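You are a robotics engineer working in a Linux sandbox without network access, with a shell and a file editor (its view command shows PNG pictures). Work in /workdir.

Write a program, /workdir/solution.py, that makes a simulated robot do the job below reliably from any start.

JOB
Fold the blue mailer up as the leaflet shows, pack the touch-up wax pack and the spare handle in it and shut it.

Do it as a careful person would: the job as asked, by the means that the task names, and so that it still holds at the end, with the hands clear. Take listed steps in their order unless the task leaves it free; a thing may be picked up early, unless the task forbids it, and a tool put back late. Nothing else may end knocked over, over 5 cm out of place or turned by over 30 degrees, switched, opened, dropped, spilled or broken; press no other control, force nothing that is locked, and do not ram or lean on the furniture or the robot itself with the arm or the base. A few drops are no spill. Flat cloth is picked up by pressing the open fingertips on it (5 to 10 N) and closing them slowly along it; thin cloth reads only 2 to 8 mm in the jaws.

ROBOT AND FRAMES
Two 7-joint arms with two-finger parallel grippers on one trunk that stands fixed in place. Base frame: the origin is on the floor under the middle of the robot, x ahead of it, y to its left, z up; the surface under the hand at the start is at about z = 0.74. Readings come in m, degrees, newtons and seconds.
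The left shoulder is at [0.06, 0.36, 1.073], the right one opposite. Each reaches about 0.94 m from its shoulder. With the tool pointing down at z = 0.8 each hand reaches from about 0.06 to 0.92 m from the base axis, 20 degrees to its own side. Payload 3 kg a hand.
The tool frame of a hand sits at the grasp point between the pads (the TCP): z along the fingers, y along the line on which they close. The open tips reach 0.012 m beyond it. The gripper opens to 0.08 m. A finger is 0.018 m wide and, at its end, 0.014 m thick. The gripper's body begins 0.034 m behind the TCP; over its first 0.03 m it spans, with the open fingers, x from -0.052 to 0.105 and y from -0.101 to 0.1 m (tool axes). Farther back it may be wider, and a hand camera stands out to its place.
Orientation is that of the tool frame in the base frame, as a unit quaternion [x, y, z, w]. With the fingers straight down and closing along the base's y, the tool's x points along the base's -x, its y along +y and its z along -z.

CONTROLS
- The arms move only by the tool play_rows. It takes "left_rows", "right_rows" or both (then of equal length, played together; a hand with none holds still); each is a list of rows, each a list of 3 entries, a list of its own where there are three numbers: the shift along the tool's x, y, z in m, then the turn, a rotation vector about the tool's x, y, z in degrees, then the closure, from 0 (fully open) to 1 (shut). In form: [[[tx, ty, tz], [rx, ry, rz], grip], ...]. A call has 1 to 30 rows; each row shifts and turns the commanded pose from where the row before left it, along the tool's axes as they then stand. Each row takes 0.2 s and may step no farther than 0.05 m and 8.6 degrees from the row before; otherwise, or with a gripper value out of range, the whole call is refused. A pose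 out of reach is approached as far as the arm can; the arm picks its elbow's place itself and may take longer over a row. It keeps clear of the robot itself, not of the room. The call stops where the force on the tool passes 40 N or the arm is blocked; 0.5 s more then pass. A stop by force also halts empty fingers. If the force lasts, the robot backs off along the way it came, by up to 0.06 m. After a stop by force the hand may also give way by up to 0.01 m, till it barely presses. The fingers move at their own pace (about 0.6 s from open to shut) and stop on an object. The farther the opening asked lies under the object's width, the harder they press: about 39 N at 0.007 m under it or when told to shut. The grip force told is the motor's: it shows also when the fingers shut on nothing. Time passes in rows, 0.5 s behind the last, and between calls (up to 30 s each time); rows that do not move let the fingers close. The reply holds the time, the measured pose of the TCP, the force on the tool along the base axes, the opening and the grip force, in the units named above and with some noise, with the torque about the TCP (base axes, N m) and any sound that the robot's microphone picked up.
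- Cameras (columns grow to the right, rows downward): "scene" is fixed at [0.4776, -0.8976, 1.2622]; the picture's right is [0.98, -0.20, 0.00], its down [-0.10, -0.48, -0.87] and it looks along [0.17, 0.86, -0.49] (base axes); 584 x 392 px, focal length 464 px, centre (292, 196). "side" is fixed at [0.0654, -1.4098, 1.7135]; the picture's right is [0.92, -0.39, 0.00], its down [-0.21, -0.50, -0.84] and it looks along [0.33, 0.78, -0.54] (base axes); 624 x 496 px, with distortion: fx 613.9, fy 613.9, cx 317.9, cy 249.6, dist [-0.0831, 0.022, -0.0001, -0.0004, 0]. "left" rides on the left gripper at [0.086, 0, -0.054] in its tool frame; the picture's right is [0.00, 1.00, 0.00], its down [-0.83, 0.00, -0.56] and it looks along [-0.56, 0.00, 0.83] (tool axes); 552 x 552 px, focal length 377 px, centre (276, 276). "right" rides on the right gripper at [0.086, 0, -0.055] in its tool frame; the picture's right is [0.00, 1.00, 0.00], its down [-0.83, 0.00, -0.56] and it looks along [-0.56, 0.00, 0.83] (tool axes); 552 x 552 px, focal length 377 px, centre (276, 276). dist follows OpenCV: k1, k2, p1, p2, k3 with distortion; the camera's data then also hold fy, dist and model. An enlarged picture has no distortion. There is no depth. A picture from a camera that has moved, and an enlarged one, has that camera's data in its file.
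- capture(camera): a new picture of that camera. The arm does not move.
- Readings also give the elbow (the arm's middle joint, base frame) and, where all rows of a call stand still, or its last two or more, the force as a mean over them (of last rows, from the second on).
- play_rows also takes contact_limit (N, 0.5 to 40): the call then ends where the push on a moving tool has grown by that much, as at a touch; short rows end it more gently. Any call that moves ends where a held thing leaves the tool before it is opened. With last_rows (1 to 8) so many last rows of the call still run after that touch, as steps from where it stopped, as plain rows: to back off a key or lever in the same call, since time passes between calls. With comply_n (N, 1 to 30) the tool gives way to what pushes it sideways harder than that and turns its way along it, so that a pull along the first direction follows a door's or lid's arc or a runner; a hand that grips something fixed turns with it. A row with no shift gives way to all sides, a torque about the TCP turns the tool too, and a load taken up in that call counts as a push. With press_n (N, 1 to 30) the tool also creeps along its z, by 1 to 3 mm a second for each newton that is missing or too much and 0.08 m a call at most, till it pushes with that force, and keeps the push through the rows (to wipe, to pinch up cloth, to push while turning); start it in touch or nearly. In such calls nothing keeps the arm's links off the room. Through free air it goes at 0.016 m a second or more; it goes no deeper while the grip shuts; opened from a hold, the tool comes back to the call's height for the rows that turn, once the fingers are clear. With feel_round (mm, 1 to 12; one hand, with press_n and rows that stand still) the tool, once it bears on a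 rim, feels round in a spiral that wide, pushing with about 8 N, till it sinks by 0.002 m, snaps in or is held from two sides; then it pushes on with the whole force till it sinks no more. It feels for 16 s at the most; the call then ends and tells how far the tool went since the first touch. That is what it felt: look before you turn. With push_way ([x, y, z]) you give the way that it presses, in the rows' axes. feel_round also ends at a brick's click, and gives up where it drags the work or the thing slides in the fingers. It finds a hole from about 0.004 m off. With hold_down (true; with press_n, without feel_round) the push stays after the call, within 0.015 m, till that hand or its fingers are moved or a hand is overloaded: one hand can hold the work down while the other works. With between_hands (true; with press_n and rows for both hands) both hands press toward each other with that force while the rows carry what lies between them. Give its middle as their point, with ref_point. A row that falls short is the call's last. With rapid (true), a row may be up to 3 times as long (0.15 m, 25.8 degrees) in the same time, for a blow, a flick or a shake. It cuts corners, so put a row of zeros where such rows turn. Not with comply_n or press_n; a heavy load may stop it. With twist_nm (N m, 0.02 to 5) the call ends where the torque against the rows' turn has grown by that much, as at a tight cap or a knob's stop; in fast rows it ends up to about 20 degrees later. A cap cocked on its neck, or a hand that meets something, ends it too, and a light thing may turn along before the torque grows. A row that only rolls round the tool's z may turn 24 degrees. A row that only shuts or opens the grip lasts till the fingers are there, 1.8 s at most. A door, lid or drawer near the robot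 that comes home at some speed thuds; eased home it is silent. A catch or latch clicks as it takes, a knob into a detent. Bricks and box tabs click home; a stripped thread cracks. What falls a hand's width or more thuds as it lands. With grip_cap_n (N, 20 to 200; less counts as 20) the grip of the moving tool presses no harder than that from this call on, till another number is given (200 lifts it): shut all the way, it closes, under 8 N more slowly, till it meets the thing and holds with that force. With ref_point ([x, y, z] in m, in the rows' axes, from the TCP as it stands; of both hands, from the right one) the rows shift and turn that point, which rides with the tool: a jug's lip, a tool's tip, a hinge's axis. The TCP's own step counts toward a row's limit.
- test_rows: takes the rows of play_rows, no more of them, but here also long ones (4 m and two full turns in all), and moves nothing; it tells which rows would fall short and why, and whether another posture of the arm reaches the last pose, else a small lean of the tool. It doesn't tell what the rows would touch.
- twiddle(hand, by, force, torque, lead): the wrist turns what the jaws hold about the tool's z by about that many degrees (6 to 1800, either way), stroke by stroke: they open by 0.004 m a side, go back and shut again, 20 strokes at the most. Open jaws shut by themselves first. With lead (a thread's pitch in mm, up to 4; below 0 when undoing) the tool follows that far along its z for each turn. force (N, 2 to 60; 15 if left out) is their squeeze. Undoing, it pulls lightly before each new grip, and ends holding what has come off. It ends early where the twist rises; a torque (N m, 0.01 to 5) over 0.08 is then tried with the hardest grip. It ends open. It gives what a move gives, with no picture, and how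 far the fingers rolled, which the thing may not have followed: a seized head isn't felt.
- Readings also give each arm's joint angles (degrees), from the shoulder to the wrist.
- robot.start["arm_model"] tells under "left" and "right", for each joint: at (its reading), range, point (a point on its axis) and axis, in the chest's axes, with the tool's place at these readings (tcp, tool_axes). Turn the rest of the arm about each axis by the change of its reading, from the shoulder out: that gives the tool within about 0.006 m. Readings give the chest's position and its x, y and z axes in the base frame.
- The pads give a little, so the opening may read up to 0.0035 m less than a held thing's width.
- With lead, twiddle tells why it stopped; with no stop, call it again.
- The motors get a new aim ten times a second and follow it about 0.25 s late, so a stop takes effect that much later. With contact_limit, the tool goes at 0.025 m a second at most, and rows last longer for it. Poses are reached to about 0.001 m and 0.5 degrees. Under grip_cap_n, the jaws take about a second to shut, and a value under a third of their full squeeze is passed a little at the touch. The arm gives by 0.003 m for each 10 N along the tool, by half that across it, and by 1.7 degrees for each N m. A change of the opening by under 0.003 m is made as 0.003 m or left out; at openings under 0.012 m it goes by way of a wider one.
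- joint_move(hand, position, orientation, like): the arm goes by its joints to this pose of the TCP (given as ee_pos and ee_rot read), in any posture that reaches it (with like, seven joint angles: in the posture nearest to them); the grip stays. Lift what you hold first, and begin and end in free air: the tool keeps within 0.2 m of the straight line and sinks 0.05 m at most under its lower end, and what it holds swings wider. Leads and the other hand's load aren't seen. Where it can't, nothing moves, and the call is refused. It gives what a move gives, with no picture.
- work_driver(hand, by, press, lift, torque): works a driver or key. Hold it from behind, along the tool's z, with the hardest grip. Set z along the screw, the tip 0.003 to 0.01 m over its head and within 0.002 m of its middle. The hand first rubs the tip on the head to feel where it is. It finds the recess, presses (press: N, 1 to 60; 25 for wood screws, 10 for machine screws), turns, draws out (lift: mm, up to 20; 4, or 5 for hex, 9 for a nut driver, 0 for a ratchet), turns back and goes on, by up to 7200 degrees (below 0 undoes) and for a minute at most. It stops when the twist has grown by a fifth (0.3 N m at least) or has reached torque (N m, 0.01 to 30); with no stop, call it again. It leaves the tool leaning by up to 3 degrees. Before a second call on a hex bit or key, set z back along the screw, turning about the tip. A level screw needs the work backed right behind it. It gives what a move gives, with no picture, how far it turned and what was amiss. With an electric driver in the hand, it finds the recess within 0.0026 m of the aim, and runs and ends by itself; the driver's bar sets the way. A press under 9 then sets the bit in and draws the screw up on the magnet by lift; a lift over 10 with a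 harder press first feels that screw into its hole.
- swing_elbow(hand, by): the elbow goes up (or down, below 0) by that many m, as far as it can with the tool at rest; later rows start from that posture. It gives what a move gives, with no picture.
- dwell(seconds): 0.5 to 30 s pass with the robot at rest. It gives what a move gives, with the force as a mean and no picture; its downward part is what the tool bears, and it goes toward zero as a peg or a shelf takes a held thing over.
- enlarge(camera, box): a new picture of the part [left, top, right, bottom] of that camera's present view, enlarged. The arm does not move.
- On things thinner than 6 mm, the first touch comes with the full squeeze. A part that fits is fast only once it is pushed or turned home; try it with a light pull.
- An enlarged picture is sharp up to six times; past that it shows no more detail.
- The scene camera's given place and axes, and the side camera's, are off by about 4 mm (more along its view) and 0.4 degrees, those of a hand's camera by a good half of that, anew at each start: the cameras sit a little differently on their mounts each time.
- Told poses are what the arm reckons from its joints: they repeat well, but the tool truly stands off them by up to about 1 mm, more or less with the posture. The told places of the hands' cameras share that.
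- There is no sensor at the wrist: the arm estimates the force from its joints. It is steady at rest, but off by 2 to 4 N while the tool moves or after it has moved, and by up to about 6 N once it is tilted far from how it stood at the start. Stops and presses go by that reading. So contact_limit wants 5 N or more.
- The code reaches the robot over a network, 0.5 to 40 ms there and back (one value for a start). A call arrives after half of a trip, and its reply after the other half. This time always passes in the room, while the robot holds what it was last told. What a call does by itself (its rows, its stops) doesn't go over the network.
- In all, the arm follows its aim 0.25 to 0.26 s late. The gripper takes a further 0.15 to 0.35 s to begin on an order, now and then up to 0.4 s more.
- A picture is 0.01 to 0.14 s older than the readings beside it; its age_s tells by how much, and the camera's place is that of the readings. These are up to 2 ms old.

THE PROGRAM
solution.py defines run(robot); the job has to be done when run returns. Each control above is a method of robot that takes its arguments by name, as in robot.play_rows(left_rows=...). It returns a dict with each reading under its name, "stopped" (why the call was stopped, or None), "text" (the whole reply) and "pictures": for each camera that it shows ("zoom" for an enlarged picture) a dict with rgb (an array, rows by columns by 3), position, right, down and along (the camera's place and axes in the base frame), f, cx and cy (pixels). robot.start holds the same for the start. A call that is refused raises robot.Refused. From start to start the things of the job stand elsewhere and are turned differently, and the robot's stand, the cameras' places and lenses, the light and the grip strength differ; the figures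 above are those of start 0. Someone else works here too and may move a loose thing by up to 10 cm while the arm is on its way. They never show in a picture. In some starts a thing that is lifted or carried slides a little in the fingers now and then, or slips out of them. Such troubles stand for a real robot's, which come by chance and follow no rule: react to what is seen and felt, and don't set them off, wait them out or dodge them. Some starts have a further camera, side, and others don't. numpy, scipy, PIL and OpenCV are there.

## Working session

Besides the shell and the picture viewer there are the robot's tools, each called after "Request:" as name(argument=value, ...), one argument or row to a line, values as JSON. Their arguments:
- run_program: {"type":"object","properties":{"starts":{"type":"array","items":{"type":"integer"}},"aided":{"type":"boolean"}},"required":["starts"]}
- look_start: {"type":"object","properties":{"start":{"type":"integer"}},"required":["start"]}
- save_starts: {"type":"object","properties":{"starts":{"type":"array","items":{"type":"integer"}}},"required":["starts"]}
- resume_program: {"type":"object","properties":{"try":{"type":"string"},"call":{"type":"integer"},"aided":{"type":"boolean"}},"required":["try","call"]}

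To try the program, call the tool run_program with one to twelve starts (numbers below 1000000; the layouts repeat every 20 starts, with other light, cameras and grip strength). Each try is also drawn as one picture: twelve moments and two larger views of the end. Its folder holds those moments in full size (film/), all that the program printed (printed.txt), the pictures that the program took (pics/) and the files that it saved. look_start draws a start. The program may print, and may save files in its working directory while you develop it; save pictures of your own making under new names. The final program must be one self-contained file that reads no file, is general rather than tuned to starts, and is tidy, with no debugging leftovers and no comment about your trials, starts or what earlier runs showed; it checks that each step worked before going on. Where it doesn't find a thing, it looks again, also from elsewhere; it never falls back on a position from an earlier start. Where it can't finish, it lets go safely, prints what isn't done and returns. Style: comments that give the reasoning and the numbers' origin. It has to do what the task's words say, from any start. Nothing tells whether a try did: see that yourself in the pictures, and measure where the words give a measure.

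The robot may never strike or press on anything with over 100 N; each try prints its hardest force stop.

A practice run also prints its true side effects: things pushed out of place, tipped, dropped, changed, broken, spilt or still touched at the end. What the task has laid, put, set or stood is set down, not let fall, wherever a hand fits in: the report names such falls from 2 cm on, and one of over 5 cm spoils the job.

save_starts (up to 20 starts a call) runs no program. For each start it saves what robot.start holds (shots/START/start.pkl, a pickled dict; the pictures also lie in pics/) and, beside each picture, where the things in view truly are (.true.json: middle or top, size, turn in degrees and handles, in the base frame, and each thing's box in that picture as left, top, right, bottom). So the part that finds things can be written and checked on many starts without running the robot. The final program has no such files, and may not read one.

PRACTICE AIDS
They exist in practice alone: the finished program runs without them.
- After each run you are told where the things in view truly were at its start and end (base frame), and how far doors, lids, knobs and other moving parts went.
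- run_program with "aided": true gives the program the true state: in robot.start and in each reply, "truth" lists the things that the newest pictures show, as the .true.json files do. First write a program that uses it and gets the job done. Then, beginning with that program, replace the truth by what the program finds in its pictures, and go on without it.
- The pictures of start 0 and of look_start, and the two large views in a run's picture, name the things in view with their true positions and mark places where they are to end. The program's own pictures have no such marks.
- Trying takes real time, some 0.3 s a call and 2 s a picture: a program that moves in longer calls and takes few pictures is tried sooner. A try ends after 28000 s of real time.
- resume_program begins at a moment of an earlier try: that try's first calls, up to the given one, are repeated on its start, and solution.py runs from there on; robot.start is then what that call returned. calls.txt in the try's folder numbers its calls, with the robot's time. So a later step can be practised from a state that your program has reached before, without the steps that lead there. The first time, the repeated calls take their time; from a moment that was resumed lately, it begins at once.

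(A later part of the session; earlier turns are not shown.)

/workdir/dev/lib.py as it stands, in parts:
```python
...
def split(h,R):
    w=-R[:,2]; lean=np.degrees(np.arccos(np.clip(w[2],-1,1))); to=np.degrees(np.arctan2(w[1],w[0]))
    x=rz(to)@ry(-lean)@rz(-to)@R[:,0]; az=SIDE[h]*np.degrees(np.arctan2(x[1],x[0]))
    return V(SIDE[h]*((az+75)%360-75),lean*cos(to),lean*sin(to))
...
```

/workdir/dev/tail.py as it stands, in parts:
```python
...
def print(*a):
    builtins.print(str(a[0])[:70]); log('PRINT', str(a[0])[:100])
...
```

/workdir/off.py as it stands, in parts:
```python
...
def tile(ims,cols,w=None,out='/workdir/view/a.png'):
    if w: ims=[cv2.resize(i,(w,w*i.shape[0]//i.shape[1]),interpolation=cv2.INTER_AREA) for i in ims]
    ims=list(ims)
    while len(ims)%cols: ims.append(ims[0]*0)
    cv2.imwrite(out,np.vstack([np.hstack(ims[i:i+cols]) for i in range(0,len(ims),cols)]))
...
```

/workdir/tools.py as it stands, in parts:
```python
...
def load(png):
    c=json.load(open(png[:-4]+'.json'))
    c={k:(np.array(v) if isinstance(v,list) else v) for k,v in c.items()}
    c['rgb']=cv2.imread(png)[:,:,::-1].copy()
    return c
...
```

```bash
cd /workdir && sed -n 330,811p src/7_job.py; cat src/8_run.py
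```

```text
        arms.move_together(poses(M, 8, 280))
        arms.move_together(poses(M, 8, 70))
        for h in SIDE:
            arms.settle(h)
        # Both cameras now see the blank from close by; it may have been moved while the hands were on their way.
        views = [self.shoot(h) for h in SIDE]
        seen = refine(self.mailer, views, {}, spans=(8, 5))
        if agreement(seen, views) < 0.35 or seen.frame.gap(M) > 8:
            raise Trouble('the mailer has been moved')
        arms.move_together(poses(M, 8, 20), step=15)
        # The tips glide 0.8 from the card's edges and nearly halfway up them: a tip that touches the table sticks.
        arms.move_together(poses(M, 8, 1.4), step=5, contact_limit=10)
        arms.move_together(poses(M, 0.8, 1.4), step=3)
        count = int(np.ceil(max(abs(wrap(goal.yaw - M.yaw)) / 3, np.linalg.norm(goal.c - M.c) / 10)))
        way = [poses(M.toward(goal, k / count), 0.8, 1.4) for k in range(1, count + 1)]
        arms.play({h: [pose[h] for pose in way] for h in SIDE})
        self.mailer.frame = goal
        arms.move_together(poses(goal, 6, 1.4), step=3)
        arms.move_together(poses(goal, 6, 265))

    def drag_blank(self, goal):
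        """Where no pair of corners is in reach, fingertips pressed lightly on the blank draw it nearer by friction.
        It follows them by about 0.6 of their way."""
        arms, M = self.arms, self.mailer.frame
        at = M.out((0, 45, 3))
        h = nearer_hand(at)
        pose = grasp_pose(h, at, [180], 0)
        if pose is None:
            raise Trouble('the blank is out of reach')
        way = (goal.c - M.c) * min(1, 90 / np.linalg.norm(goal.c - M.c))

        def pose_at(z):
            return pose._replace(p=touch(at + vec(0, 0, z - 1.5), vec(0, 0, 1), pose.R))

        self.travel(h, pose_at(25))
        arms.press(h, pose_at, 7)
        arms.move(h, arms.aim[h]._replace(p=arms.aim[h].p + way), step=5)
        self.mailer.frame = Frame(*(M.c + 0.6 * way)[:2], M.yaw)
        arms.move(h, arms.raised(h, 100))

    def clamp(self, x, lean, upright=True):
        """Hold the box by its front wall at x; upright: stand the wall up at 88 degrees, as the side walls need it."""
        arms, h = self.arms, HAND_AT[np.sign(x)]
        self.travel(h, clamp_lane(self.mailer, x, lean, 110))
        planned = self.mailer           # measured by both cameras, and so better than what one of them sees now
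        self.confirm(h)
        self.mailer = planned
        arms.move(h, clamp_lane(self.mailer, x, lean, 85))
        arms.feel(h, clamp_lane(self.mailer, x, lean, 47), clamp_pose(self.mailer, x, lean))
        self.clamped = x, lean
        if not arms.nip(h, 3):
            raise Trouble('the jaws missed the front wall')
        if upright:
            self.mailer = self.mailer.bent({'front': 88})
            arms.move(h, clamp_pose(self.mailer, x, lean), turn=4)

    def release(self):
        arms, h = self.arms, self.holder
        if self.clamped:
            lane = [clamp_lane(self.mailer, *self.clamped, z) for z in (47, 150)]
            arms.grip(h, lane[0].g)
            arms.move(h, *lane, step=20)
        elif h:
            arms.move(h, arms.raised(h, 150), step=20)
        self.holder = self.clamped = None

    def hold_wall(self, x, lean):
        """Make sure that the front wall is clamped at x, and measure the box as it is held."""
        if not self.clamped or self.clamped[0] != x:
            self.release()
            self.look('front')
            self.clamp(x, lean)
        return self.look()

    def bring(self, name):
        """Take the mailer to a station: caged while it is flat, and by the front wall once that stands."""
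        goal = self.station(name)
        for _ in range(6):
            M = self.look()
            if M.gap(goal, 270) < 11:           # the tuck flap's corner is 270 out and has 14 to spare at the edge
                return M
            if self.mailer.angles.get('front', 0) < 45:
                self.slide_blank(goal)
                continue
            # Pads that lie square to the wall cling to it when they open, so the hand leans: away from its shoulder,
            # which keeps the wrist bent, unless the reach asks for the other way.
            self.clamp(-35 * self.near, -10 if name == 'square' or goal.c[0] > 715 else 10, upright=False)
            idle = OTHER[self.holder]
            self.travel(idle, lookout(idle, vec(goal.c[0], SIDE[idle] * 100, TABLE), 105, 42, 420))
            count = int(np.ceil(max(abs(wrap(goal.yaw - M.yaw)) / 5, np.linalg.norm(goal.c - M.c) / 15)))
            way = [Mailer(M.toward(goal, k / count), self.mailer.angles) for k in range(1, count + 1)]
            self.arms.play({self.holder: [clamp_pose(mailer, *self.clamped, g=0) for mailer in way]})
            self.mailer = way[-1]
            self.release()
        raise Trouble('the mailer does not get to its place')

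    def press_on(self, h, at, R, g, force):
        """Hold the flat card down with the open fingertips; the other hand then measures it as it is held."""
        M = self.mailer.frame

        def pose_at(z):
            return M.pose((*at, 3 + 9 * np.sqrt(max(0, 1 - R[2, 2] ** 2)) + z), R, g)

        self.travel(h, pose_at(25 + 100 * sin(self.mailer.angles['base'])))
        self.confirm(h)
        self.arms.press(h, pose_at, force)
        return self.confirm(h)

    # ----------------------------------------------------------------------------------------------- leaflet, picture 2

    def get_under(self, h, sy, x, outside, under):
        """Beyond the table's edge, dip the fingertips 9 below the top and slide them under the overhanging card."""
        M = self.mailer.frame

        def pose(y, z):
            return M.pose((x, y, z), hand(-90 * sy, 38, 90 * sy), 0, (9, 0, 12))

        if max(pose(y, 0).p[0] for y in (outside, under)) > self.edge - 22:
            raise Trouble('the card does not overhang enough')
        self.travel(h, pose(outside, 25))
        self.arms.feel(h, pose(outside, -9), pose(under, -9))

    def fold_front(self):
        arms, s = self.arms, self.near
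        h = HAND_AT[-s]
        self.bring('edge')
        # Pressed behind its middle, the base would tip up about its back crease. 27 off centre, one fingertip is
        # over the table's edge no more and the other not yet on the slots.
        M = self.press_on(OTHER[h], (-s * 27, -12), hand(-90, 40, 90), 80, 16)
        self.get_under(h, -1, s * 78, -135, -108)

        def pose(a):
            return ramp(M, -1, s * np.interp(a, (25, 70), (78, 25)), a, np.interp(a, (0, 60), (53, 48)),
                        np.interp(a, (0, 25, 110), (38, 50, 58)))

        self.expect({'front': 76})
        arms.move(h, *map(pose, [*steps(-8, 70, 3), *steps(76, 136, 6)]))
        arms.wait(3)
        arms.move(h, *map(pose, steps(130, 58, 8)))
        arms.move(h, arms.raised(h, 120))
        self.release()
        self.check('front', 60)

    def lift_back(self):
        """Start the back wall's crease from the tuck flap's corner, the only part of that end that overhangs.
        It stays some 20 degrees up, enough to get under it again away from the edge."""
        arms, s = self.arms, self.near
        h = HAND_AT[s]
        self.bring('edge')
        M = self.press_on(OTHER[h], (-s * 27, -12), hand(-90, 8, -90), 80, 17)
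        self.get_under(h, 1, s * 58, 295, 266)

        def pose(a, radius=None):
            return ramp(M, 1, s * 58, a, radius or np.interp(a, (0, 60), (210, 190)),
                        np.interp(a, (0, 8, 90), (38, 45, 60)))

        self.mailer = self.mailer.bent({'lid': 4})
        self.expect({'back': 19})
        arms.move(h, *map(pose, [*steps(0, 10, 2), *steps(12, 64, 4), *steps(56, 16, 8)]), pose(16, 250))
        arms.move(h, arms.raised(h, 200))
        self.check('back', 12)
        self.release()

    def fold_back(self):
        """The lid swings right over the base here, so the holder presses on the near side strip instead."""
        arms, s = self.arms, self.near
        h = HAND_AT[s]
        self.bring('inland')
        M = self.press_on(OTHER[h], (s * 193, 0), hand(outward(s)), 70, 27)
        start = min(16, self.mailer.angles['back'] - 8)

        def long(a, radius=None):
            return ramp(M, 1, s * 35, a, radius or np.interp(a, (20, 60), (203, 190)), np.interp(a, (8, 90), (45, 60)))

        def short(a):
            return ramp(M, 1, s * 12, a, np.interp(a, (100, 150), (54, 51)), np.interp(a, (95, 150), (62, 38)))

        self.travel(h, long(start, 250))
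        self.expect({'back': 86})
        arms.move(h, long(start), step=20)
        arms.move(h, *map(long, steps(start, 88, 4)))
        arms.move(h, short(88), step=20)
        arms.move(h, *map(short, steps(94, 130, 6)))
        # From here on the ears meet the side strips and the blank creeps forward: 160 asked makes about 148.
        arms.move(h, *map(short, (140, 148, 154, 160)), step=1.5)
        arms.wait(4)
        arms.move(h, *map(short, steps(154, 99, 5)), ramp(M, 1, s * 12, 80, 50, 70),
                  M.pose((s * 12, 110, 55), hand(-90, 70, 90)), M.pose((s * 12, 190, 150), hand(-90, 50, 90)))
        self.mailer = self.mailer.bent({('back ear', 1): -10, ('back ear', -1): -10})
        self.check('back', 80)
        self.release()

    # ----------------------------------------------------------------------------------------------- leaflet, picture 3

    def fold_front_ear(self, s):
        arms, h = self.arms, HAND_AT[s]
        M, R = self.hold_wall(-s * 62, 25), hand(-90, 6, outward(s))

        def pose(a, z=41):
            return front_ear_pose(M, s, 88, a, z)

        # In from the side: straight above the ear the hand would come too near the holder's wrist.
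        self.travel(h, M.pose((s * 190, -60, 170), R, 0))
        arms.approach(h, pose(-20, 85))
        arms.feel(h, pose(-20))
        self.expect({('front ear', s): 85})
        arms.move(h, *map(pose, steps(-10, 156, 10)))
        arms.wait(3)
        arms.move(h, *map(pose, steps(140, 60, 20)), pose(60, 95), M.pose((s * 190, -50, 170), R))
        self.check(('front ear', s), 68)

    def fold_back_ear(self, s):
        arms, h = self.arms, HAND_AT[s]
        M, out = self.hold_wall(-s * 62, 25), outward(s)
        R = hand(out + 180, 62, out)

        def pose(a):
            return back_ear_pose(M, s, self.mailer.angles['back'], a)

        self.travel(h, M.pose((s * 190, 30, 90), R, 78))
        self.expect({('back ear', s): 85})
        arms.move(h, M.pose((s * 190, 45, 55), R), pose(-42), step=15)
        arms.move(h, *map(pose, [*steps(-35, 70, 7), *steps(75, 115, 5), *steps(120, 156, 9)]))
        arms.wait(3)
        arms.move(h, *[pose(a)._replace(g=0) for a in (140, 125, 110)], M.pose((s * 170, 25, 60), R),
                  M.pose((s * 230, 0, 160), hand(out + 180, 30, out)))
        self.check(('back ear', s), 68)

    # ------------------------------------------------------------------------------------------------- pictures 4 and 5

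    def raise_side(self, s):
        """The holder lifts the box by 22 mm, the other hand gets under the side strip and creases the outer wall."""
        arms, h = self.arms, HAND_AT[s]
        M, out = self.hold_wall(-s * 62, 25), outward(s)
        held = arms.aim[self.holder]

        def pose(x, z):
            return M.pose((s * x, -20, z), hand(out + 180, 38, out), 0, (-9, 0, 12))

        self.travel(h, pose(255, 25))
        arms.feel(h, pose(255, 2))
        arms.move(self.holder, held._replace(p=held.p + vec(0, 0, 22)), step=8)
        arms.move(h, pose(210, 2), step=8)
        arms.move(self.holder, held, step=8)
        self.expect({('outer', s): 36})
        arms.move(h, *[side_ramp(M, s, a, np.interp(a, (10, 60), (50, 44)), np.interp(a, (5, 60), (38, 58)))
                       for a in steps(8, 76, 4)])
        arms.wait(2)
        arms.move(h, *[side_ramp(M, s, a, 44, 55) for a in steps(70, 30, 8)], side_ramp(M, s, 26, 85, 50))
        self.check(('outer', s), 22)
        arms.clicks = 0

    def nudge_back(self, s):
        """Under 84 degrees the back wall lifts its ear's corner into the way of the side wall's top.
        A push on the wing, by the open hand's rear finger, leaves it at the upper end of its play."""
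        arms, h, M = self.arms, HAND_AT[s], self.mailer.frame

        def pose(x, y):
            return M.pose((s * x, y, 122), hand(outward(s) + 180, 60, outward(s)), 78)

        self.travel(h, pose(230, 20))
        arms.move(h, pose(160, 56), pose(120, 56))
        arms.move(h, pose(120, 4), step=10)
        arms.move(h, pose(120, 45), step=5)
        arms.move(h, pose(170, 45), pose(230, 0))

    def roll_over(self, s):
        """Take the side strip, from wherever it stands, to where both its walls are between the jaws, 13 apart."""
        arms, h, M = self.arms, HAND_AT[s], self.mailer.frame
        total = sum(self.mailer.angles.get((name, s), 0) for name in ('outer', 'top', 'inner'))
        if total < 110:
            total = min(total, 80) - 8
            self.travel(h, side_roll(M, s, total, 0, 85))
        else:
            total = min(total - 15, 235)
            astride = side_roll(M, s, total, 70)
            self.travel(h, astride._replace(p=astride.p + vec(0, 0, 70)))
            arms.feel(h, astride)
        self.mailer = self.mailer.bent({('top', s): 56})
        self.expect({('outer', s): 82, ('inner', s): 65})           # what it springs back to if it is let go
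        way = (*range(0, 89, 4), *range(90, 180, 6), *range(180, 247, 3))
        arms.move(h, *[side_roll(M, s, a) for a in way if a >= total])
        arms.move(h, *[pinch_pose(M, s, *pose) for pose in
                       ((28, -12, 31.5), (24, -12, 31.3), (20, -12, 31), (16, -11, 30.5), (13, -5, 28))], step=1)
        arms.move(h, pinch_pose(M, s, 13, 0, 24), step=1.5)

    def roll_side(self, s):
        """The tabs end up standing on the floor beside their slots. Only the shut jaws get them right over these, but
        then the walls are clamped too tightly to slide. So the palm presses on the wall's top while the jaws shut and
        open again."""
        arms, h = self.arms, HAND_AT[s]
        M = self.hold_wall(-s * 62, 25)
        if not arms.clicks:
            if not self.latched:
                self.nudge_back(s)
            self.roll_over(s)
            # The palm is 46 above the fingertips and meets the top, which is 66 high till the tabs are in, at z = 20.
            arms.move(h, pinch_pose(M, s, 13, 0, 17), step=1.5)
            for _ in range(3):
                if not arms.clicks:
                    arms.grip(h, 0)
                    arms.bear(h, 24)
                    arms.wait(2)
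                    arms.grip(h, 14)
                    arms.move(h, arms.aim[h]._replace(p=arms.aim[h].p + vec(0, 0, 1)))
            if arms.clicks:
                arms.bear(h, 18)    # the top still slopes by 10 degrees; this lays it flat
            arms.move(h, pinch_pose(M, s, 14, 0, 26), step=4)
            arms.grip(h, 40)
            arms.move(h, arms.raised(h, 150))
        if not arms.clicks:
            raise Trouble('the tabs did not click')
        self.latched.add(s)
        self.mailer, self.unsure = self.mailer.bent({('outer', s): 89.5, ('top', s): 88, ('inner', s): 91, 'back': 88,
                                                     ('front ear', s): 89, ('back ear', s): 89}), ()
        self.look()

    # ----------------------------------------------------------------------------------------------- leaflet, picture 6

    def fold_wing(self, s, x, lean):
        """x and lean are the holder's."""
        arms, h = self.arms, HAND_AT[s]
        M, out = self.hold_wall(x, lean), outward(s)
        R = hand(out + 180, 68, out)

        def pose(a):
            return wing_pose(M, s, self.mailer.angles['back'], self.mailer.angles['lid'], a)

        self.travel(h, M.pose((s * 190, 95, 100), R, 0))
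        self.expect({('wing', s): 92})
        arms.move(h, pose(-25), step=15)
        arms.move(h, *map(pose, steps(-15, 145, 8)))
        arms.move(h, *map(pose, (152, 158, 164)), step=2)
        arms.wait(3)
        arms.move(h, *map(pose, steps(155, 75, 10)), M.pose((s * 170, 10, 110), R),
                  M.pose((s * 230, 0, 170), hand(out + 180, 30, out)))
        self.check(('wing', s), 84)

    def fold_tuck(self):
        """Keep the tuck flap upright while the lid swings back: that creases the flap, and the lid stays some
        60 degrees open, which a hand needs to get down to the box."""
        arms, h = self.arms, 'right'
        M = self.hold_wall(-22, 12)
        start = self.mailer.angles['lid']

        def pose(lid, height=42, g=None):
            return tuck_pose(M, 1, self.mailer.angles['back'], lid, height, g)

        self.travel(h, pose(start, 90, 50))
        arms.feel(h, pose(start))
        if not arms.nip(h, 3):
            raise Trouble('the jaws missed the tuck flap')
        self.expect({'lid': -61, 'tuck': 60})
        arms.move(h, *map(pose, steps(start, -108, 4)))
        arms.wait(3)
        arms.move(h, *map(pose, steps(-104, -60, 4)))
        arms.grip(h, 40)
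        arms.move(h, pose(-60, 110))
        self.release()
        self.look()
        if self.mailer.angles['lid'] > -45 or self.mailer.angles['tuck'] < 40:
            raise Trouble('the lid has sprung back')

    # ---------------------------------------------------------------------------------------------------------- packing

    def packed(self, item, h):
        M = self.mailer.frame
        return in_box(item, *self.views_from({h: lookout(h, M.out((0, 0, 10)), 90, 18, 340)}), M)

    def tip_back(self):
        """Lift the box's front till what is in it slides to the back, out of the tuck flap's way."""
        self.hold_wall(-22, 12)
        way = [clamp_pose(self.mailer.bent({'base': a}), *self.clamped) for a in steps(0, 44, 4)]
        self.arms.move(self.holder, *way)
        self.arms.wait(1)
        self.arms.move(self.holder, *way[::-1])
        self.release()

    def pack(self, item):
        """Lay an item lengthwise in the box. The hand's body, 46 above the fingertips, comes to rest between the front
        wall and the lid, and gets lowest when it leans 8 degrees to the front."""
        arms = self.arms
        self.look()
        if self.places[item] is None and self.packed(item, 'left'):
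            return self.tip_back()  # it left the jaws over the box, and may lie anywhere in it
        if not self.handy(item, box_grasp):
            self.park(item)
        h = self.pick(item, box_grasp)
        M, s, lie = self.mailer.frame, -SIDE[h], self.taken[0]
        low = hang(lie) + 25

        def pose(x, z, y=lie.way[0][0]):
            return M.pose((x, y, z), hand(outward(s), 8, -90))

        # The item stays low till the box has been measured again and only the wall is left to cross.
        # At 120 the hand clears the wing.
        self.carry_item(h, arms.raised(h, low + 5), pose(s * 290, low), step=20)
        self.holder = h
        M = self.look()
        self.holder = None
        self.carry_item(h, pose(s * 260, low), pose(s * 190, 120), pose(0, 120), pose(0, 85), step=20)
        arms.settle(h)
        self.put_down(h, *[pose(0, z, y) for y, z in lie.way])
        if not self.packed(item, h):
            raise Trouble('it is not to be seen in the box')

    # ----------------------------------------------------------------------------------------------- leaflet, picture 7

    def hold_side(self, s):
        h, M = HAND_AT[s], self.mailer.frame
        self.travel(h, wall_top_pose(M, s, 90))
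        self.confirm(h)
        self.arms.press(h, lambda z: wall_top_pose(M, s, 64 + z), 17)
        return self.look()

    def shut(self):
        arms, h, s = self.arms, 'right', 1
        self.look('tuck')
        M = self.hold_side(-s)
        start = self.mailer.angles['lid']
        if start < 0:
            self.travel(h, M.pose((s * 140, *on_lid(start - 16, 10, 15)), hand(outward(s) + 180, 62, outward(s)), 0))
            self.expect({'lid': 17})
            arms.move(h, lid_push_pose(M, s, start - 8, 10), step=15)
            arms.move(h, *[lid_push_pose(M, s, a) for a in steps(start - 2, 66, 6)])
            arms.wait(2)
            arms.move(h, *[lid_push_pose(M, s, a) for a in steps(60, -4, 8)],
                      M.pose((s * 170, 90, 190), hand(outward(s) + 180, 62, outward(s))))
            M = self.look()
            start = self.mailer.angles['lid']

        def open_hand(a):
            rear = on_lid(a, np.interp(a, (0, 30), (18, 22)), 2)
            return astride_pose(M, s, rear, np.interp(a, (-30, 20), (0, -20)), 80)

        def pressing(a):
            return astride_pose(M, s, on_lid(a, np.interp(a, (72, 90), (35, 28))), np.interp(a, (72, 84), (16, 0)), 46)

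        self.travel(h, open_hand(min(start - 8, 40)))
        self.mailer = self.mailer.bent({'tuck': 89, ('wing', 1): 92, ('wing', -1): 92})
        self.expect({'lid': 90})
        arms.move(h, *map(open_hand, steps(min(start - 8, 40), 45, 5)))
        arms.move(h, vee_pose(M, s, 45, 50, 26, 40), step=4)
        # At 115 degrees the flap's end is 95 from the lid's crease and passes inside the front wall, 106 from it.
        arms.move(h, *[vee_pose(M, s, 45, t, 26, np.interp(t, (50, 115), (40, 36))) for t in steps(55, 115, 5)])
        arms.move(h, *[vee_pose(M, s, a, np.interp(a, (62, 72), (115, 108)), np.interp(a, (45, 72), (26, 35)),
                                np.interp(a, (45, 72), (36, 22))) for a in steps(48, 72, 3)])
        arms.move(h, *map(pressing, steps(74, 93, 2)))
        arms.wait(2)
        arms.move(h, arms.raised(h, 110), step=4)
        self.release()
        # Only the tuck flap, inside the front wall, holds the lid down against its crease. A gap shows best from
        # behind, where the lid's front edge stands out against the table.
        middle = self.look().out((0, 0, 50))
        self.mailer = self.track(self.views_from({h: lookout(h, middle, 62, 52, 340) for h in SIDE}), ['lid'], False)
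        if self.mailer.angles['lid'] < 86:
            raise Trouble(f"it stands at {self.mailer.angles['lid']:.0f} degrees only")

    def plan(self):
        """The steps in their order, as (what, step, arguments...)."""
        yield 'finding the blank', self.survey
        for item in (WAX, HANDLE):
            yield f'setting the {item} aside', self.park, item
        yield 'folding the front wall', self.fold_front
        yield 'starting the back wall', self.lift_back
        yield 'folding the back wall', self.fold_back
        yield 'turning the box to the robot', self.bring, 'square'
        for s in (-1, 1):
            yield f'folding the {HAND_AT[s]} front ear', self.fold_front_ear, s
            yield f'folding the {HAND_AT[s]} back ear', self.fold_back_ear, s
        for s in (1, -1):           # side by side: an outer wall stays up only once its own tabs are in
            yield f'raising the {HAND_AT[s]} side wall', self.raise_side, s
            yield f'rolling the {HAND_AT[s]} side wall in', self.roll_side, s
        yield 'folding the left wing', self.fold_wing, -1, 62, 25
        yield 'folding the right wing', self.fold_wing, 1, -22, 12
        yield 'folding the tuck flap', self.fold_tuck
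        for item in (WAX, HANDLE):
            yield f'packing the {item}', self.pack, item
        yield 'shutting the lid', self.shut


def run(robot):
    job = Job(robot)
    plan = list(job.plan())
    for done, step in enumerate(plan):
        try:
            job.attempt(*step)
        except (Trouble, robot.Refused):
            print('Not done: ' + ', '.join(what for what, *_ in plan[done:]))
            return
    print('The mailer is folded, packed and shut.')
```

```bash
cd /workdir && ls runs/078_start208 runs/078_start208/pics | head -60; cat runs/078_start208/printed.txt; cat off.py; cat p.py; cat x/expo.py; cat build.py; cat dev/tail.py
```

```text
runs/078_start208:
calls.txt
film
film.png
pics
printed.txt
solution.py

runs/078_start208/pics:
000_left.json
000_left.png
000_right.json
000_right.png
000_scene.json
000_scene.png
000_side.json
000_side.png
007_left.json
007_left.png
009_right.json
009_right.png
017_left.json
017_left.png
019_right.json
019_right.png
027_left.json
027_left.png
029_right.json
029_right.png
036_left.json
036_left.png
038_right.json
038_right.png
045_left.json
045_left.png
047_right.json
047_right.png
053_left.json
053_left.png
056_right.json
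056_right.png
065_left.json
065_left.png
067_right.json
067_right.png
075_left.json
075_left.png
077_right.json
077_right.png
085_left.json
085_left.png
087_right.json
087_right.png
096_left.json
096_left.png
098_right.json
098_right.png
106_left.json
106_left.png
108_right.json
finding the blank: the table's edge is not in view
finding the blank: the table's edge is not in view
finding the blank: the table's edge is not in view
finding the blank: the table's edge is not in view
finding the blank: the table's edge is not in view
Not done: finding the blank, setting the wax pack aside, setting the handle aside, folding the front wall, starting the back wall, folding the back wall, turning the box to the robot, folding the left front ear, folding the left back ear, folding the right front ear, folding the right back ear, raising the right side wall, rolling the right side wall in, raising the left side wall, rolling the left side wall in, folding the left wing, folding the right wing, folding the tuck flap, packing the wax pack, packing the handle, shutting the lid
"""offline access to the src modules (development only)"""
import glob,json,pickle,time,os,sys
for f in sorted(glob.glob('/workdir/src/[1-8]_*.py')): exec(compile(open(f).read(),f,'exec'))
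np.set_printoptions(precision=1,suppress=True,linewidth=200)
def things(i):
    T={}
    for f in glob.glob('/workdir/shots/%d/pics/*.true.json'%i):
        t=json.load(open(f))
        for x in (t if isinstance(t,list) else t['things']): T[x['name']]=x
    return T
def draw(view,mailer=None,k=1):
    im=np.clip(view.rgb[:,:,::-1],0,255).astype(np.uint8).copy(); im[view.open==0]//=2
    if k!=1: im=cv2.resize(im,None,fx=k,fy=k,interpolation=cv2.INTER_CUBIC)
    if mailer:
        e=visible_edges(mailer,view); o=edge_offsets(view,e,4)
        for p,d,ol in zip(e.pixel,o,e.outline):
            cv2.circle(im,tuple(np.round(((p+.5)*k-.5)*8).astype(int).tolist()),9,((0,255,0) if ol else (255,255,0)) if abs(d)<1.5 else (0,0,255),-1,cv2.LINE_AA,3)
    return im
def tile(ims,cols,w=None,out='/workdir/view/a.png'):
    if w: ims=[cv2.resize(i,(w,w*i.shape[0]//i.shape[1]),interpolation=cv2.INTER_AREA) for i in ims]
    ims=list(ims)
    while len(ims)%cols: ims.append(ims[0]*0)
    cv2.imwrite(out,np.vstack([np.hstack(ims[i:i+cols]) for i in range(0,len(ims),cols)]))
def rundir(r=None):
    if r is None or r=='-': return sorted(glob.glob('/workdir/runs/*'))[-1]
    a=str(r).split('_'); return sorted(glob.glob('/workdir/runs/%03d_%s'%(int(a[0]),'start'+a[1] if len(a)>1 else '*')))[0]
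def shots(r=None):
    d=rundir(r); S=pickle.load(open(d+'/shots.pkl','rb'))
    fs=[f for f in sorted(glob.glob(d+'/pics/*.png'),key=lambda f:int(os.path.basename(f).split('_')[0])) if '/000_' not in f and f[-8:-4] in('left','ight')]
    for s,f in zip(S,fs[len(fs)-len(S):]): s['file']=f
    return S
def view(s,error=None):
    r=dict(s['reading']); h=s['h']; r['pictures']={h:dict(r['pictures'][h],rgb=cv2.imread(s['file'])[:,:,::-1].copy())}
    return View(h,r,s['error'] if error is None else error)
def model(t): return t and Mailer(Frame(*t[:3]),t[3])
Frame.__repr__=lambda f:'(%.1f %.1f %.1f)'%(f.c[0],f.c[1],f.yaw)
def true_frame(T):
    m=T['blue mailer']; A=[(0,0)]; B=[m['centre'][:2]]
    for n,q in (('front wall',(0,-54)),('back wall',(0,54)),('right outer wall',(93.2,0)),('left outer wall',(-93.2,0))):
        if n in T and abs(T[n]['t']-m['t'])<0.5: A.append(q); B.append(T[n]['pivot'][:2])
    A=np.array(A,float); B=np.array(B)*1000; a=A-A.mean(0); b=B-B.mean(0); yaw=m['yaw']
    if len(A)>2: yaw+=np.clip(wrap(np.degrees(np.arctan2((a[:,0]*b[:,1]-a[:,1]*b[:,0]).sum(),(a*b).sum()))-yaw),-0.5,0.5)
    return Frame(*(B-A@rz(yaw)[:2,:2].T).mean(0),yaw)
#!/usr/bin/env python3
"""p.py cols w RUN:k ... raw hand pictures by shot number"""
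from off import *
ims=[]
for a in sys.argv[3:]:
    r,k=a.split(':'); fs=[f for f in sorted(glob.glob(rundir(r)+'/pics/*.png'),key=lambda f:int(os.path.basename(f).split('_')[0])) if '/000_' not in f and f[-8:-4] in('left','ight')]
    im=cv2.imread(fs[int(k)]); cv2.putText(im,a,(4,22),0,0.8,(0,255,255),2); ims.append(im)
tile(ims,int(sys.argv[1]),int(sys.argv[2]))
from off import *
seen={}
for d in sorted(glob.glob('/workdir/runs/*')):
    s=int(d.split('start')[-1])
    if int(os.path.basename(d)[:3])<50: continue
    for h in ('left','right'):
        fs=[f for f in sorted(glob.glob(d+'/pics/*_%s.png'%h),key=lambda f:int(os.path.basename(f).split('_')[0])) if '/000_' not in f]
        if not fs or int(os.path.basename(fs[0]).split('_')[0])>14: continue
        j=json.load(open(fs[0][:-3]+'json'))
        if abs(j['position'][0]-0.5)>0.01 or abs(abs(j['position'][1])-0.34)>0.01: continue
        im=cv2.imread(fs[0])[:,:,::-1].astype(float)
        p=im[200:330,200:350].reshape(-1,3); p=p[p[:,0]>p[:,2]]
        seen[s,h]=(np.median(p,0),(p[:,0]>=253).mean(),(p[:,1]>=253).mean())
rows=sorted(seen.items(),key=lambda kv:kv[1][0][0]+kv[1][0][1])
print(len(rows))
for k,v in rows[:6]+rows[-12:]: print(k,v[0],'%.2f %.2f'%v[1:])
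#!/usr/bin/env python3
"""build.py [final] [until=N] [from=RUN:STEP] [hook=STEP:code]"""
import sys,glob,pickle,zlib,base64,py_compile
src=''.join(open(f).read() for f in sorted(glob.glob('/workdir/src/[1-8]_*.py')))
if 'final' not in sys.argv:
    opt={}
    for a in sys.argv[1:]:
        k,v=a.split('=',1)
        if k=='until': opt['until']=int(v)
        if k=='watch': opt['watch']=[int(x) for x in v.split(',')]
        if k=='cam': opt['cam']=v
        if k=='hook': s,c=v.split(':',1); opt.setdefault('hooks',{})[int(s)]=open(c).read() if c.endswith('.py') else c
        if k=='from':
            r,s=v.split(':'); a=r.split('_'); d=glob.glob('/workdir/runs/%03d_%s'%(int(a[0]),'start'+a[1] if len(a)>1 else '*'))[0]
            n,st=pickle.load(open(d+'/states.pkl','rb'))[int(s)]
            opt.update(step=int(s),call=n,state=base64.b64encode(zlib.compress(pickle.dumps(st))).decode())
            print('resume',d.split('/')[-1],'call',n)
    src+='\n_OPT = %r\n'%opt+open('/workdir/dev/tail.py').read()
open('/workdir/solution.py','w').write(src); py_compile.compile('/workdir/solution.py',doraise=True)

# ======================================================================== development only
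import pickle, time, base64, zlib, traceback, builtins
np.set_printoptions(precision=1, suppress=True, linewidth=220)
_log = open('log.txt', 'w')
def log(*a):
    _log.write(' '.join(str(x) for x in a) + '\n'); _log.flush()
def print(*a):
    builtins.print(str(a[0])[:70]); log('PRINT', str(a[0])[:100])
def _short(n):
    if isinstance(n, str): return {'base': 'tip', 'front': 'F', 'back': 'B', 'lid': 'L', 'tuck': 'T'}[n]
    return {'front ear': 'fe', 'back ear': 'be', 'wing': 'w', 'outer': 'o', 'top': 't', 'inner': 'i'}[n[0]] + '+-'[n[1] < 0]
def _true_name(n):
    if isinstance(n, str): return {'base': '', 'front': 'front wall', 'back': 'back wall', 'lid': 'lid', 'tuck': 'tuck flap'}[n]
    return ('right ' if n[1] > 0 else 'left ') + {'wing': 'lid wing', 'outer': 'outer wall', 'top': 'wall top', 'inner': 'inner wall'}.get(n[0], n[0])
class _Proxy:
    def __init__(s, robot):
        s._r, s.start, s.Refused, s.n, s.T, s.fresh, s.t = robot, robot.start, robot.Refused, _OPT.get('call', 0), {}, set(), 0
        s.shots, s.peak, s.trace = [], 0, []
        s._note(robot.start)
    def _note(s, r):
        s.t = r.get('t', s.t)
        if 'truth' in r: s.fresh = set()
        for t in r.get('truth', []):
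            n = t['name'].replace('blue mailer ', ''); s.T[n] = dict(t, t=s.t); s.fresh.add(n)
        for h in SIDE:
            if h + '_wrist_force' in r: s.peak = max(s.peak, np.linalg.norm(r[h + '_wrist_force']))
    def __getattr__(s, name):
        def call(**kw):
            try: r = getattr(s._r, name)(**kw)
            except s.Refused as e:
                s.n += 1; log('  REFUSED', name, str(e)[:200]); raise
            s.n += 1; s._note(r)
            s.trace.append((s.n, name, s.t, {'A': {n: s.T[n]['now'] for n in s.fresh if 'now' in s.T[n]}, **{k: v for k, v in r.items() if k.startswith(('left_', 'right_'))}}))
            if r.get('stopped'): log('  STOP #%d' % s.n, r['stopped'][:90], np.array(r['left_wrist_force']), np.array(r['right_wrist_force']))
            for l in r['text'].split('\n'):
                if l.startswith('heard') or 'out of reach' in l: log('  #%d' % s.n, l[:170], *([np.round(r[h + k], 3).tolist() for h in SIDE for k in ('_ee_pos', '_joint angles')] if 'reach' in l else ()))
            if name in ('play_rows', 'joint_move') and _count[0] - 1 in _OPT.get('watch', ()):
                s.n += 1; s._r.capture(camera=_OPT.get('cam', 'scene'))
            return r
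        return call
def _true_frame(P):
    m = P.T.get('blue mailer')
    if not m: return None
    A = [(0, 0)]; B = [m['centre'][:2]]
    for n, q in (('front wall', (0, -54)), ('back wall', (0, 54)), ('right outer wall', (93.2, 0)), ('left outer wall', (-93.2, 0))):
        if n in P.T and abs(P.T[n]['t'] - m['t']) < 0.5: A.append(q); B.append(P.T[n]['pivot'][:2])
    A = np.array(A, float); B = np.array(B) * 1000; a = A - A.mean(0); b = B - B.mean(0); yaw = m['yaw']
    if len(A) > 2: yaw += np.clip(wrap(np.degrees(np.arctan2((a[:, 0] * b[:, 1] - a[:, 1] * b[:, 0]).sum(), (a * b).sum())) - yaw), -0.5, 0.5)
    return Frame(*(B - A @ rz(yaw)[:2, :2].T).mean(0), yaw)
Frame.__repr__ = lambda f: '(%.1f %.1f %.1f)' % (f.c[0], f.c[1], f.yaw)
def _describe(job, m):
    P = job.robot; T = _true_frame(P); s = repr(m.frame)
    if T: s += ' err[%.1f %.1f %.1f%s]' % (*((m.frame.c - T.c) @ T.R)[:2], wrap(m.frame.yaw - T.yaw), '' if P.t - P.T['blue mailer']['t'] < 2 else '?')
    for n, a in m.angles.items():
        if n == 'base' and not a: continue
        t = P.T.get(_true_name(n)); s += ' %s%.0f' % (_short(n), a)
        if t and P.t - t['t'] < 2 and abs(t['now'] - a) > 2.5: s += '(%.0f)' % t['now']
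    return s
def _state(job):
    d = {k: v for k, v in vars(job).items() if k not in ('robot', 'arms')}
    def plain(v):
        if isinstance(v, Frame): return ('Frame', v.c[0], v.c[1], v.yaw)
        if isinstance(v, Mailer): return ('Mailer', plain(v.frame), v.angles)
        if isinstance(v, Pose): return ('Pose', *v)
        if isinstance(v, Lie): return ('Lie', [l is v for l in LIES].index(True))
        if isinstance(v, Place): return ('Place', plain(v.lie), plain(v.frame))
        if type(v) is tuple and v and isinstance(v[0], Lie): return [plain(x) for x in v]
        if isinstance(v, dict): return {k: plain(x) for k, x in v.items()}
        return v
    return plain({'job': d, 'arms': {k: v for k, v in vars(job.arms).items() if k not in ('robot', 'reading')}})
def _revive(v):
    if isinstance(v, tuple) and v and isinstance(v[0], str):
        if v[0] == 'Frame': return Frame(*v[1:])
        if v[0] == 'Mailer': return Mailer(_revive(v[1]), v[2])
        if v[0] == 'Pose': return Pose(*v[1:])
        if v[0] == 'Item': return LIES[0 if v[1] == WAX else 2]
        if v[0] == 'Lie': return LIES[v[1]]
        if v[0] == 'Place': return Place(_revive(v[1]), _revive(v[2]))
    if isinstance(v, list): return tuple(_revive(x) for x in v)
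    if isinstance(v, dict): return {k: _revive(x) for k, x in v.items()}
    return v
def _wrap(cls, name):
    def deco(f):
        old = getattr(cls, name); setattr(cls, name, lambda *a, **k: f(old, *a, **k))
    return deco
@_wrap(Job, 'shoot')
def _(old, job, h):
    v = old(job, h); r = dict(job.arms.reading); r.pop('truth', None); r.pop('arm_model', None)
    r['pictures'] = {h: {k: x for k, x in r['pictures'][h].items() if k != 'rgb'}}
    v.k = len(job.robot.shots)
    job.robot.shots.append(dict(h=h, call=job.robot.n, reading=r, error=job.errors[h].copy(), truth=dict(job.robot.T), t=job.robot.t,
                                prior=job.mailer and (job.mailer.frame.c[0], job.mailer.frame.c[1], job.mailer.frame.yaw, dict(job.mailer.angles))))
    return v
@_wrap(Job, 'track')
def _(old, job, views, *a, **k):
    t0 = time.process_time(); m = old(job, views, *a, **k)
    for v in views: job.robot.shots[v.k]['fit'] = (m.frame.c[0], m.frame.c[1], m.frame.yaw, dict(m.angles))
    log('  v%s %.2f %.0fs' % (','.join(str(v.k) for v in views), agreement(m, views), time.process_time() - t0), _describe(job, m)); return m
_fit_item = fit_item
def fit_item(item, guess, views, *a, **k):
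    f, o = _fit_item(item, guess, views, *a, **k); t = _P.T.get({'handle': 'spare handle', 'wax pack': 'touch-up wax pack'}[item.item])
    log('  v%s' % ','.join(str(v.k) for v in views), item.item, [l is item for l in LIES].index(True), f, '%.2f' % o, t and (t['centre'], t['yaw']) or ''); return f, o
@_wrap(Job, 'survey')
def _(old, job):
    try: old(job)
    finally: log('  edge', job.edge, job.errors, job.mailer and _describe(job, job.mailer))
class _Enough(BaseException): pass
_states = {}
@_wrap(Job, 'attempt')
def _(old, job, what, *a, **k):
    P = job.robot; i = _count[0]; _count[0] += 1
    if i < _OPT.get('step', 0): return
    if i == _OPT.get('step', 0) and 'state' in _OPT:
        st = _revive(pickle.loads(zlib.decompress(base64.b64decode(_OPT['state']))))
        vars(job).update(st['job']); vars(job.arms).update(st['arms'])
        job.places = {n: Place(LIES[0 if n == WAX else 2], p) if isinstance(p, Frame) else p for n, p in job.places.items()}
    _states[i] = (P.n, _state(job))
    log('== %d %s  #%d t=%.0f peak=%.0f' % (i, what, P.n, P.t, P.peak)); P.peak = 0
    if i >= _OPT.get('until', 99): raise _Enough
    if i in _OPT.get('hooks', {}): exec(_OPT['hooks'][i], {**globals(), 'job': job})
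    return old(job, what, *a, **k)
_count = [0]
_run = run
def run(robot):
    global _P
    _P = _Proxy(robot)
    try: _run(_P)
    except _Enough: pass
    except Exception: log(traceback.format_exc())
    finally:
        log('END #%d t=%.0f peak=%.0f cpu=%.0f' % (_P.n, _P.t, _P.peak, time.process_time()))
        pickle.dump(_states, open('states.pkl', 'wb')); pickle.dump(_P.shots, open('shots.pkl', 'wb')); pickle.dump(_P.trace, open('trace.pkl', 'wb'))
```

```bash
cd /workdir && ./p.py 3 400 78_208:0 78_208:1 78_208:2 78_208:3 78_208:4 78_208:5
```

```text
(no output)
```

View /workdir/view/a.png

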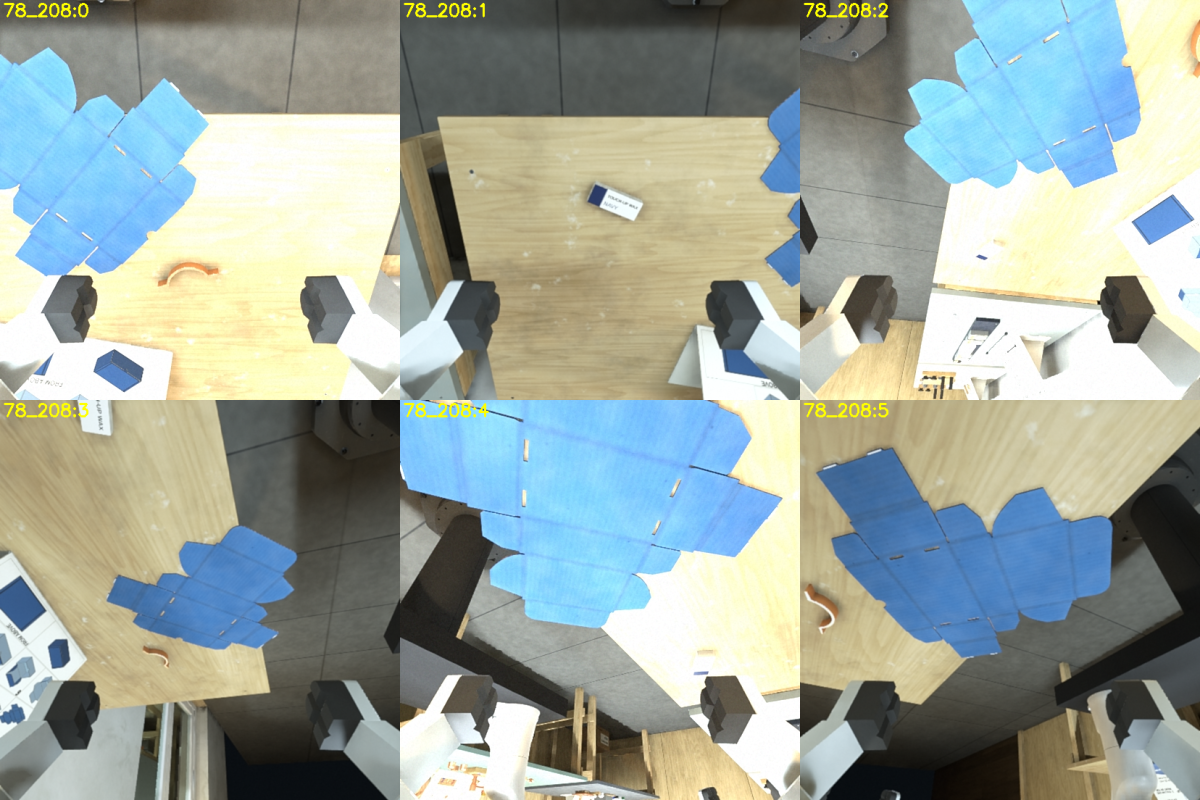

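```bash
cd /workdir && cat > x/expo2.py <<'E'
from off import *
ims=[]
for f in ['runs/078_start208/pics/000_left.png','runs/078_start208/pics/000_right.png','runs/078_start208/pics/000_scene.png','shots/8/pics/000_left.png','shots/108/pics/000_left.png','runs/078_start207/pics/000_left.png']:
    im=cv2.imread('/workdir/'+f); print(f,im.reshape(-1,3).mean(0),np.median(im.reshape(-1,3),0)); ims.append(cv2.resize(im,(400,400)))
tile(ims,3)
E
./r x/expo2.py; ./r x/expo.py; cat runs/078_start208/pics/007_left.json; ls shots
```

```text
runs/078_start208/pics/000_left.png [204.1 212.  198.4] [219. 240. 251.]
runs/078_start208/pics/000_right.png [151.5 156.5 148.6] [151. 166. 167.]
runs/078_start208/pics/000_scene.png [145.6 156.9 158.8] [145. 163. 176.]
shots/8/pics/000_left.png [68.5 81.4 88.9] [62. 70. 74.]
shots/108/pics/000_left.png [113.2 125.5 136.4] [118. 115.  97.]
runs/078_start207/pics/000_left.png [109.2 135.7 154.5] [110. 139. 170.]
112
(55, 'left') [126. 102.  69.] 0.00 0.00
(40, 'right') [133. 108.  75.] 0.00 0.00
(15, 'right') [136. 118.  85.] 0.00 0.00
(42, 'right') [141. 121.  89.] 0.00 0.00
(204, 'left') [144. 120.  84.] 0.00 0.00
(204, 'right') [140. 126.  92.] 0.00 0.00
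(205, 'left') [210. 171. 120.] 0.00 0.00
(22, 'left') [205. 178. 125.] 0.00 0.00
(41, 'right') [213. 175. 127.] 0.00 0.00
(50, 'left') [213. 175. 127.] 0.00 0.00
(208, 'right') [201. 193. 152.] 0.00 0.00
(203, 'right') [224. 172. 119.] 0.00 0.00
(45, 'left') [220. 181. 124.] 0.00 0.00
(39, 'left') [216. 185. 126.] 0.00 0.00
(31, 'right') [222. 186. 136.] 0.02 0.02
(48, 'left') [217. 191. 142.] 0.00 0.00
(48, 'right') [229. 200. 150.] 0.02 0.02
(208, 'left') [255. 255. 232.] 0.86 0.86
{"position": [0.4995, 0.3401, 1.1899], "right": [-0.0023, 1.0, 0.0007], "down": [0.9236, 0.0019, 0.3833], "along": [0.3833, 0.0015, -0.9236], "f": 376.8, "cx": 276.0, "cy": 276.0, "age_s": 0.021}0
1
10
100
101
102
103
104
105
106
107
108
109
11
110
111
112
113
114
115
116
117
118
119
12
13
14
15
16
17
18
19
2
3
4
5
6
7
8
9
```

View /workdir/view/a.png

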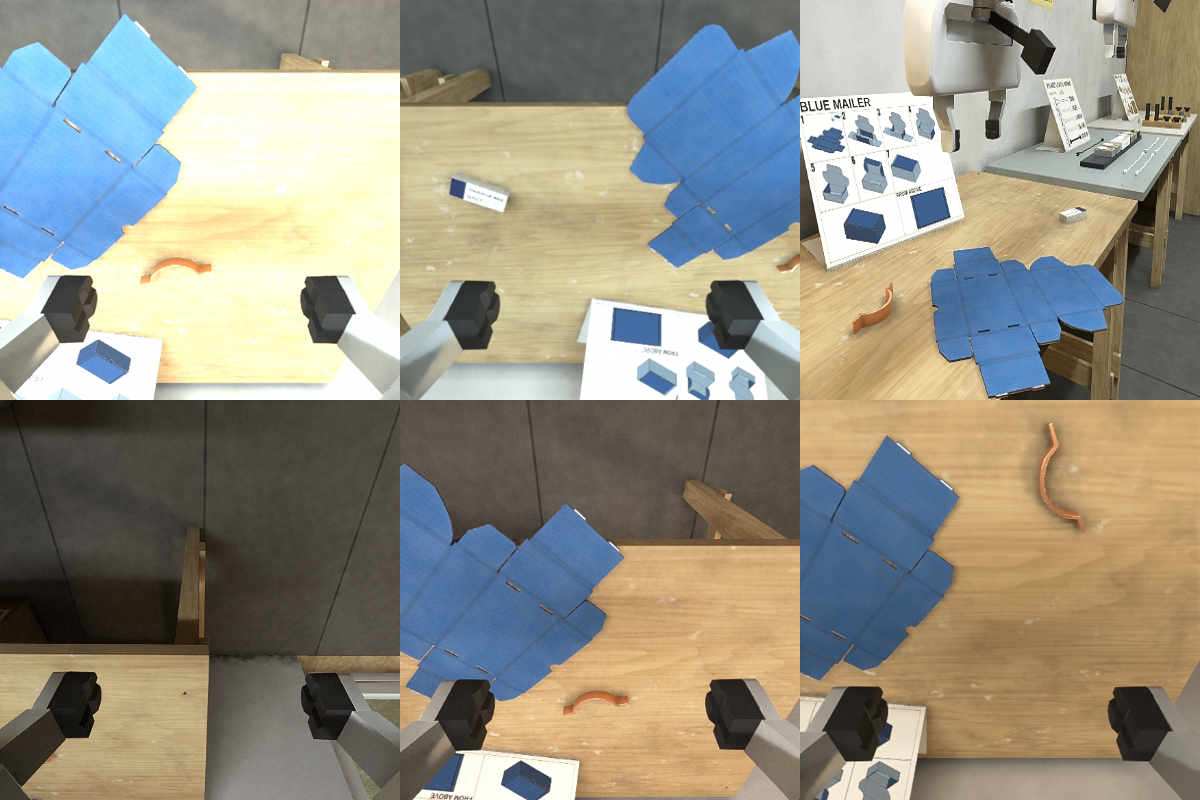

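```bash
cd /workdir && cat > x/expo3.py <<'E'
from off import *
seen={}
for d in sorted(glob.glob('/workdir/runs/*'))+sorted(glob.glob('/workdir/shots/*')):
    s=int(d.split('start')[-1].split('/')[-1])
    for f in glob.glob(d+'/pics/000_*.png'):
        cam=os.path.basename(f)[4:-4]
        if (s,cam) in seen: continue
        j=json.load(open(f[:-3]+'json')); im=cv2.imread(f)[:,:,::-1]
        P=np.array([(x,y,0.74) for x in np.arange(0.56,0.84,0.01) for y in np.arange(-0.5,0.5,0.01)])-j['position']
        A=np.array([j[k] for k in ('right','down','along')]); q=P@A.T; u=q[:,:2]/q[:,2:]*j['f']+(j['cx'],j['cy'])
        ok=(q[:,2]>0)&(u[:,0]>0)&(u[:,0]<im.shape[1]-1)&(u[:,1]>0)&(u[:,1]<im.shape[0]-1)
        c=im[u[ok,1].astype(int),u[ok,0].astype(int)].astype(float); c=c[c[:,0]>c[:,2]+8]
        if len(c)<100: continue
        seen[s,cam]=(np.median(c,0),np.percentile(c[:,0],90),(c[:,0]>=253).mean())
rows=sorted(seen.items(),key=lambda kv:kv[1][0][0]+kv[1][0][1])
print(len(rows), np.percentile([v[0][0] for k,v in rows],[1,5,25,50,75,95,99]))
for k,v in rows[:8]+rows[-14:]: print(k,v[0],'%.0f %.2f'%v[1:])
E
./r x/expo3.py
```

```text
359 [121.2 138.9 159.  173.  189.  214.1 236.3]
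(40, 'right') [114.  92.  62.] 139 0.00
(55, 'left') [116.  93.  63.] 133 0.00
(204, 'left') [116.  96.  65.] 137 0.00
(8, 'left') [111. 108.  98.] 195 0.00
(49, 'side') [127. 102.  69.] 141 0.00
(8, 'right') [127. 107.  78.] 146 0.00
(113, 'left') [125. 113.  77.] 147 0.00
(8, 'side') [131. 108.  77.] 171 0.00
(107, 'side') [221. 180. 126.] 240 0.02
(114, 'left') [217. 184. 121.] 229 0.00
(104, 'left') [217. 185. 130.] 228 0.00
(18, 'right') [213. 189. 135.] 248 0.03
(111, 'scene') [230. 186. 128.] 245 0.02
(4, 'scene') [226. 191. 135.] 242 0.01
(45, 'scene') [232. 198. 143.] 248 0.05
(22, 'side') [223. 208. 153.] 239 0.00
(48, 'scene') [228. 203. 156.] 243 0.01
(38, 'scene') [235. 199. 141.] 253 0.11
(209, 'scene') [238. 200. 135.] 250 0.06
(13, 'scene') [243. 200. 143.] 253 0.11
(117, 'right') [254. 237. 180.] 255 0.60
(208, 'left') [255.  253.  192.5] 255 0.84
```

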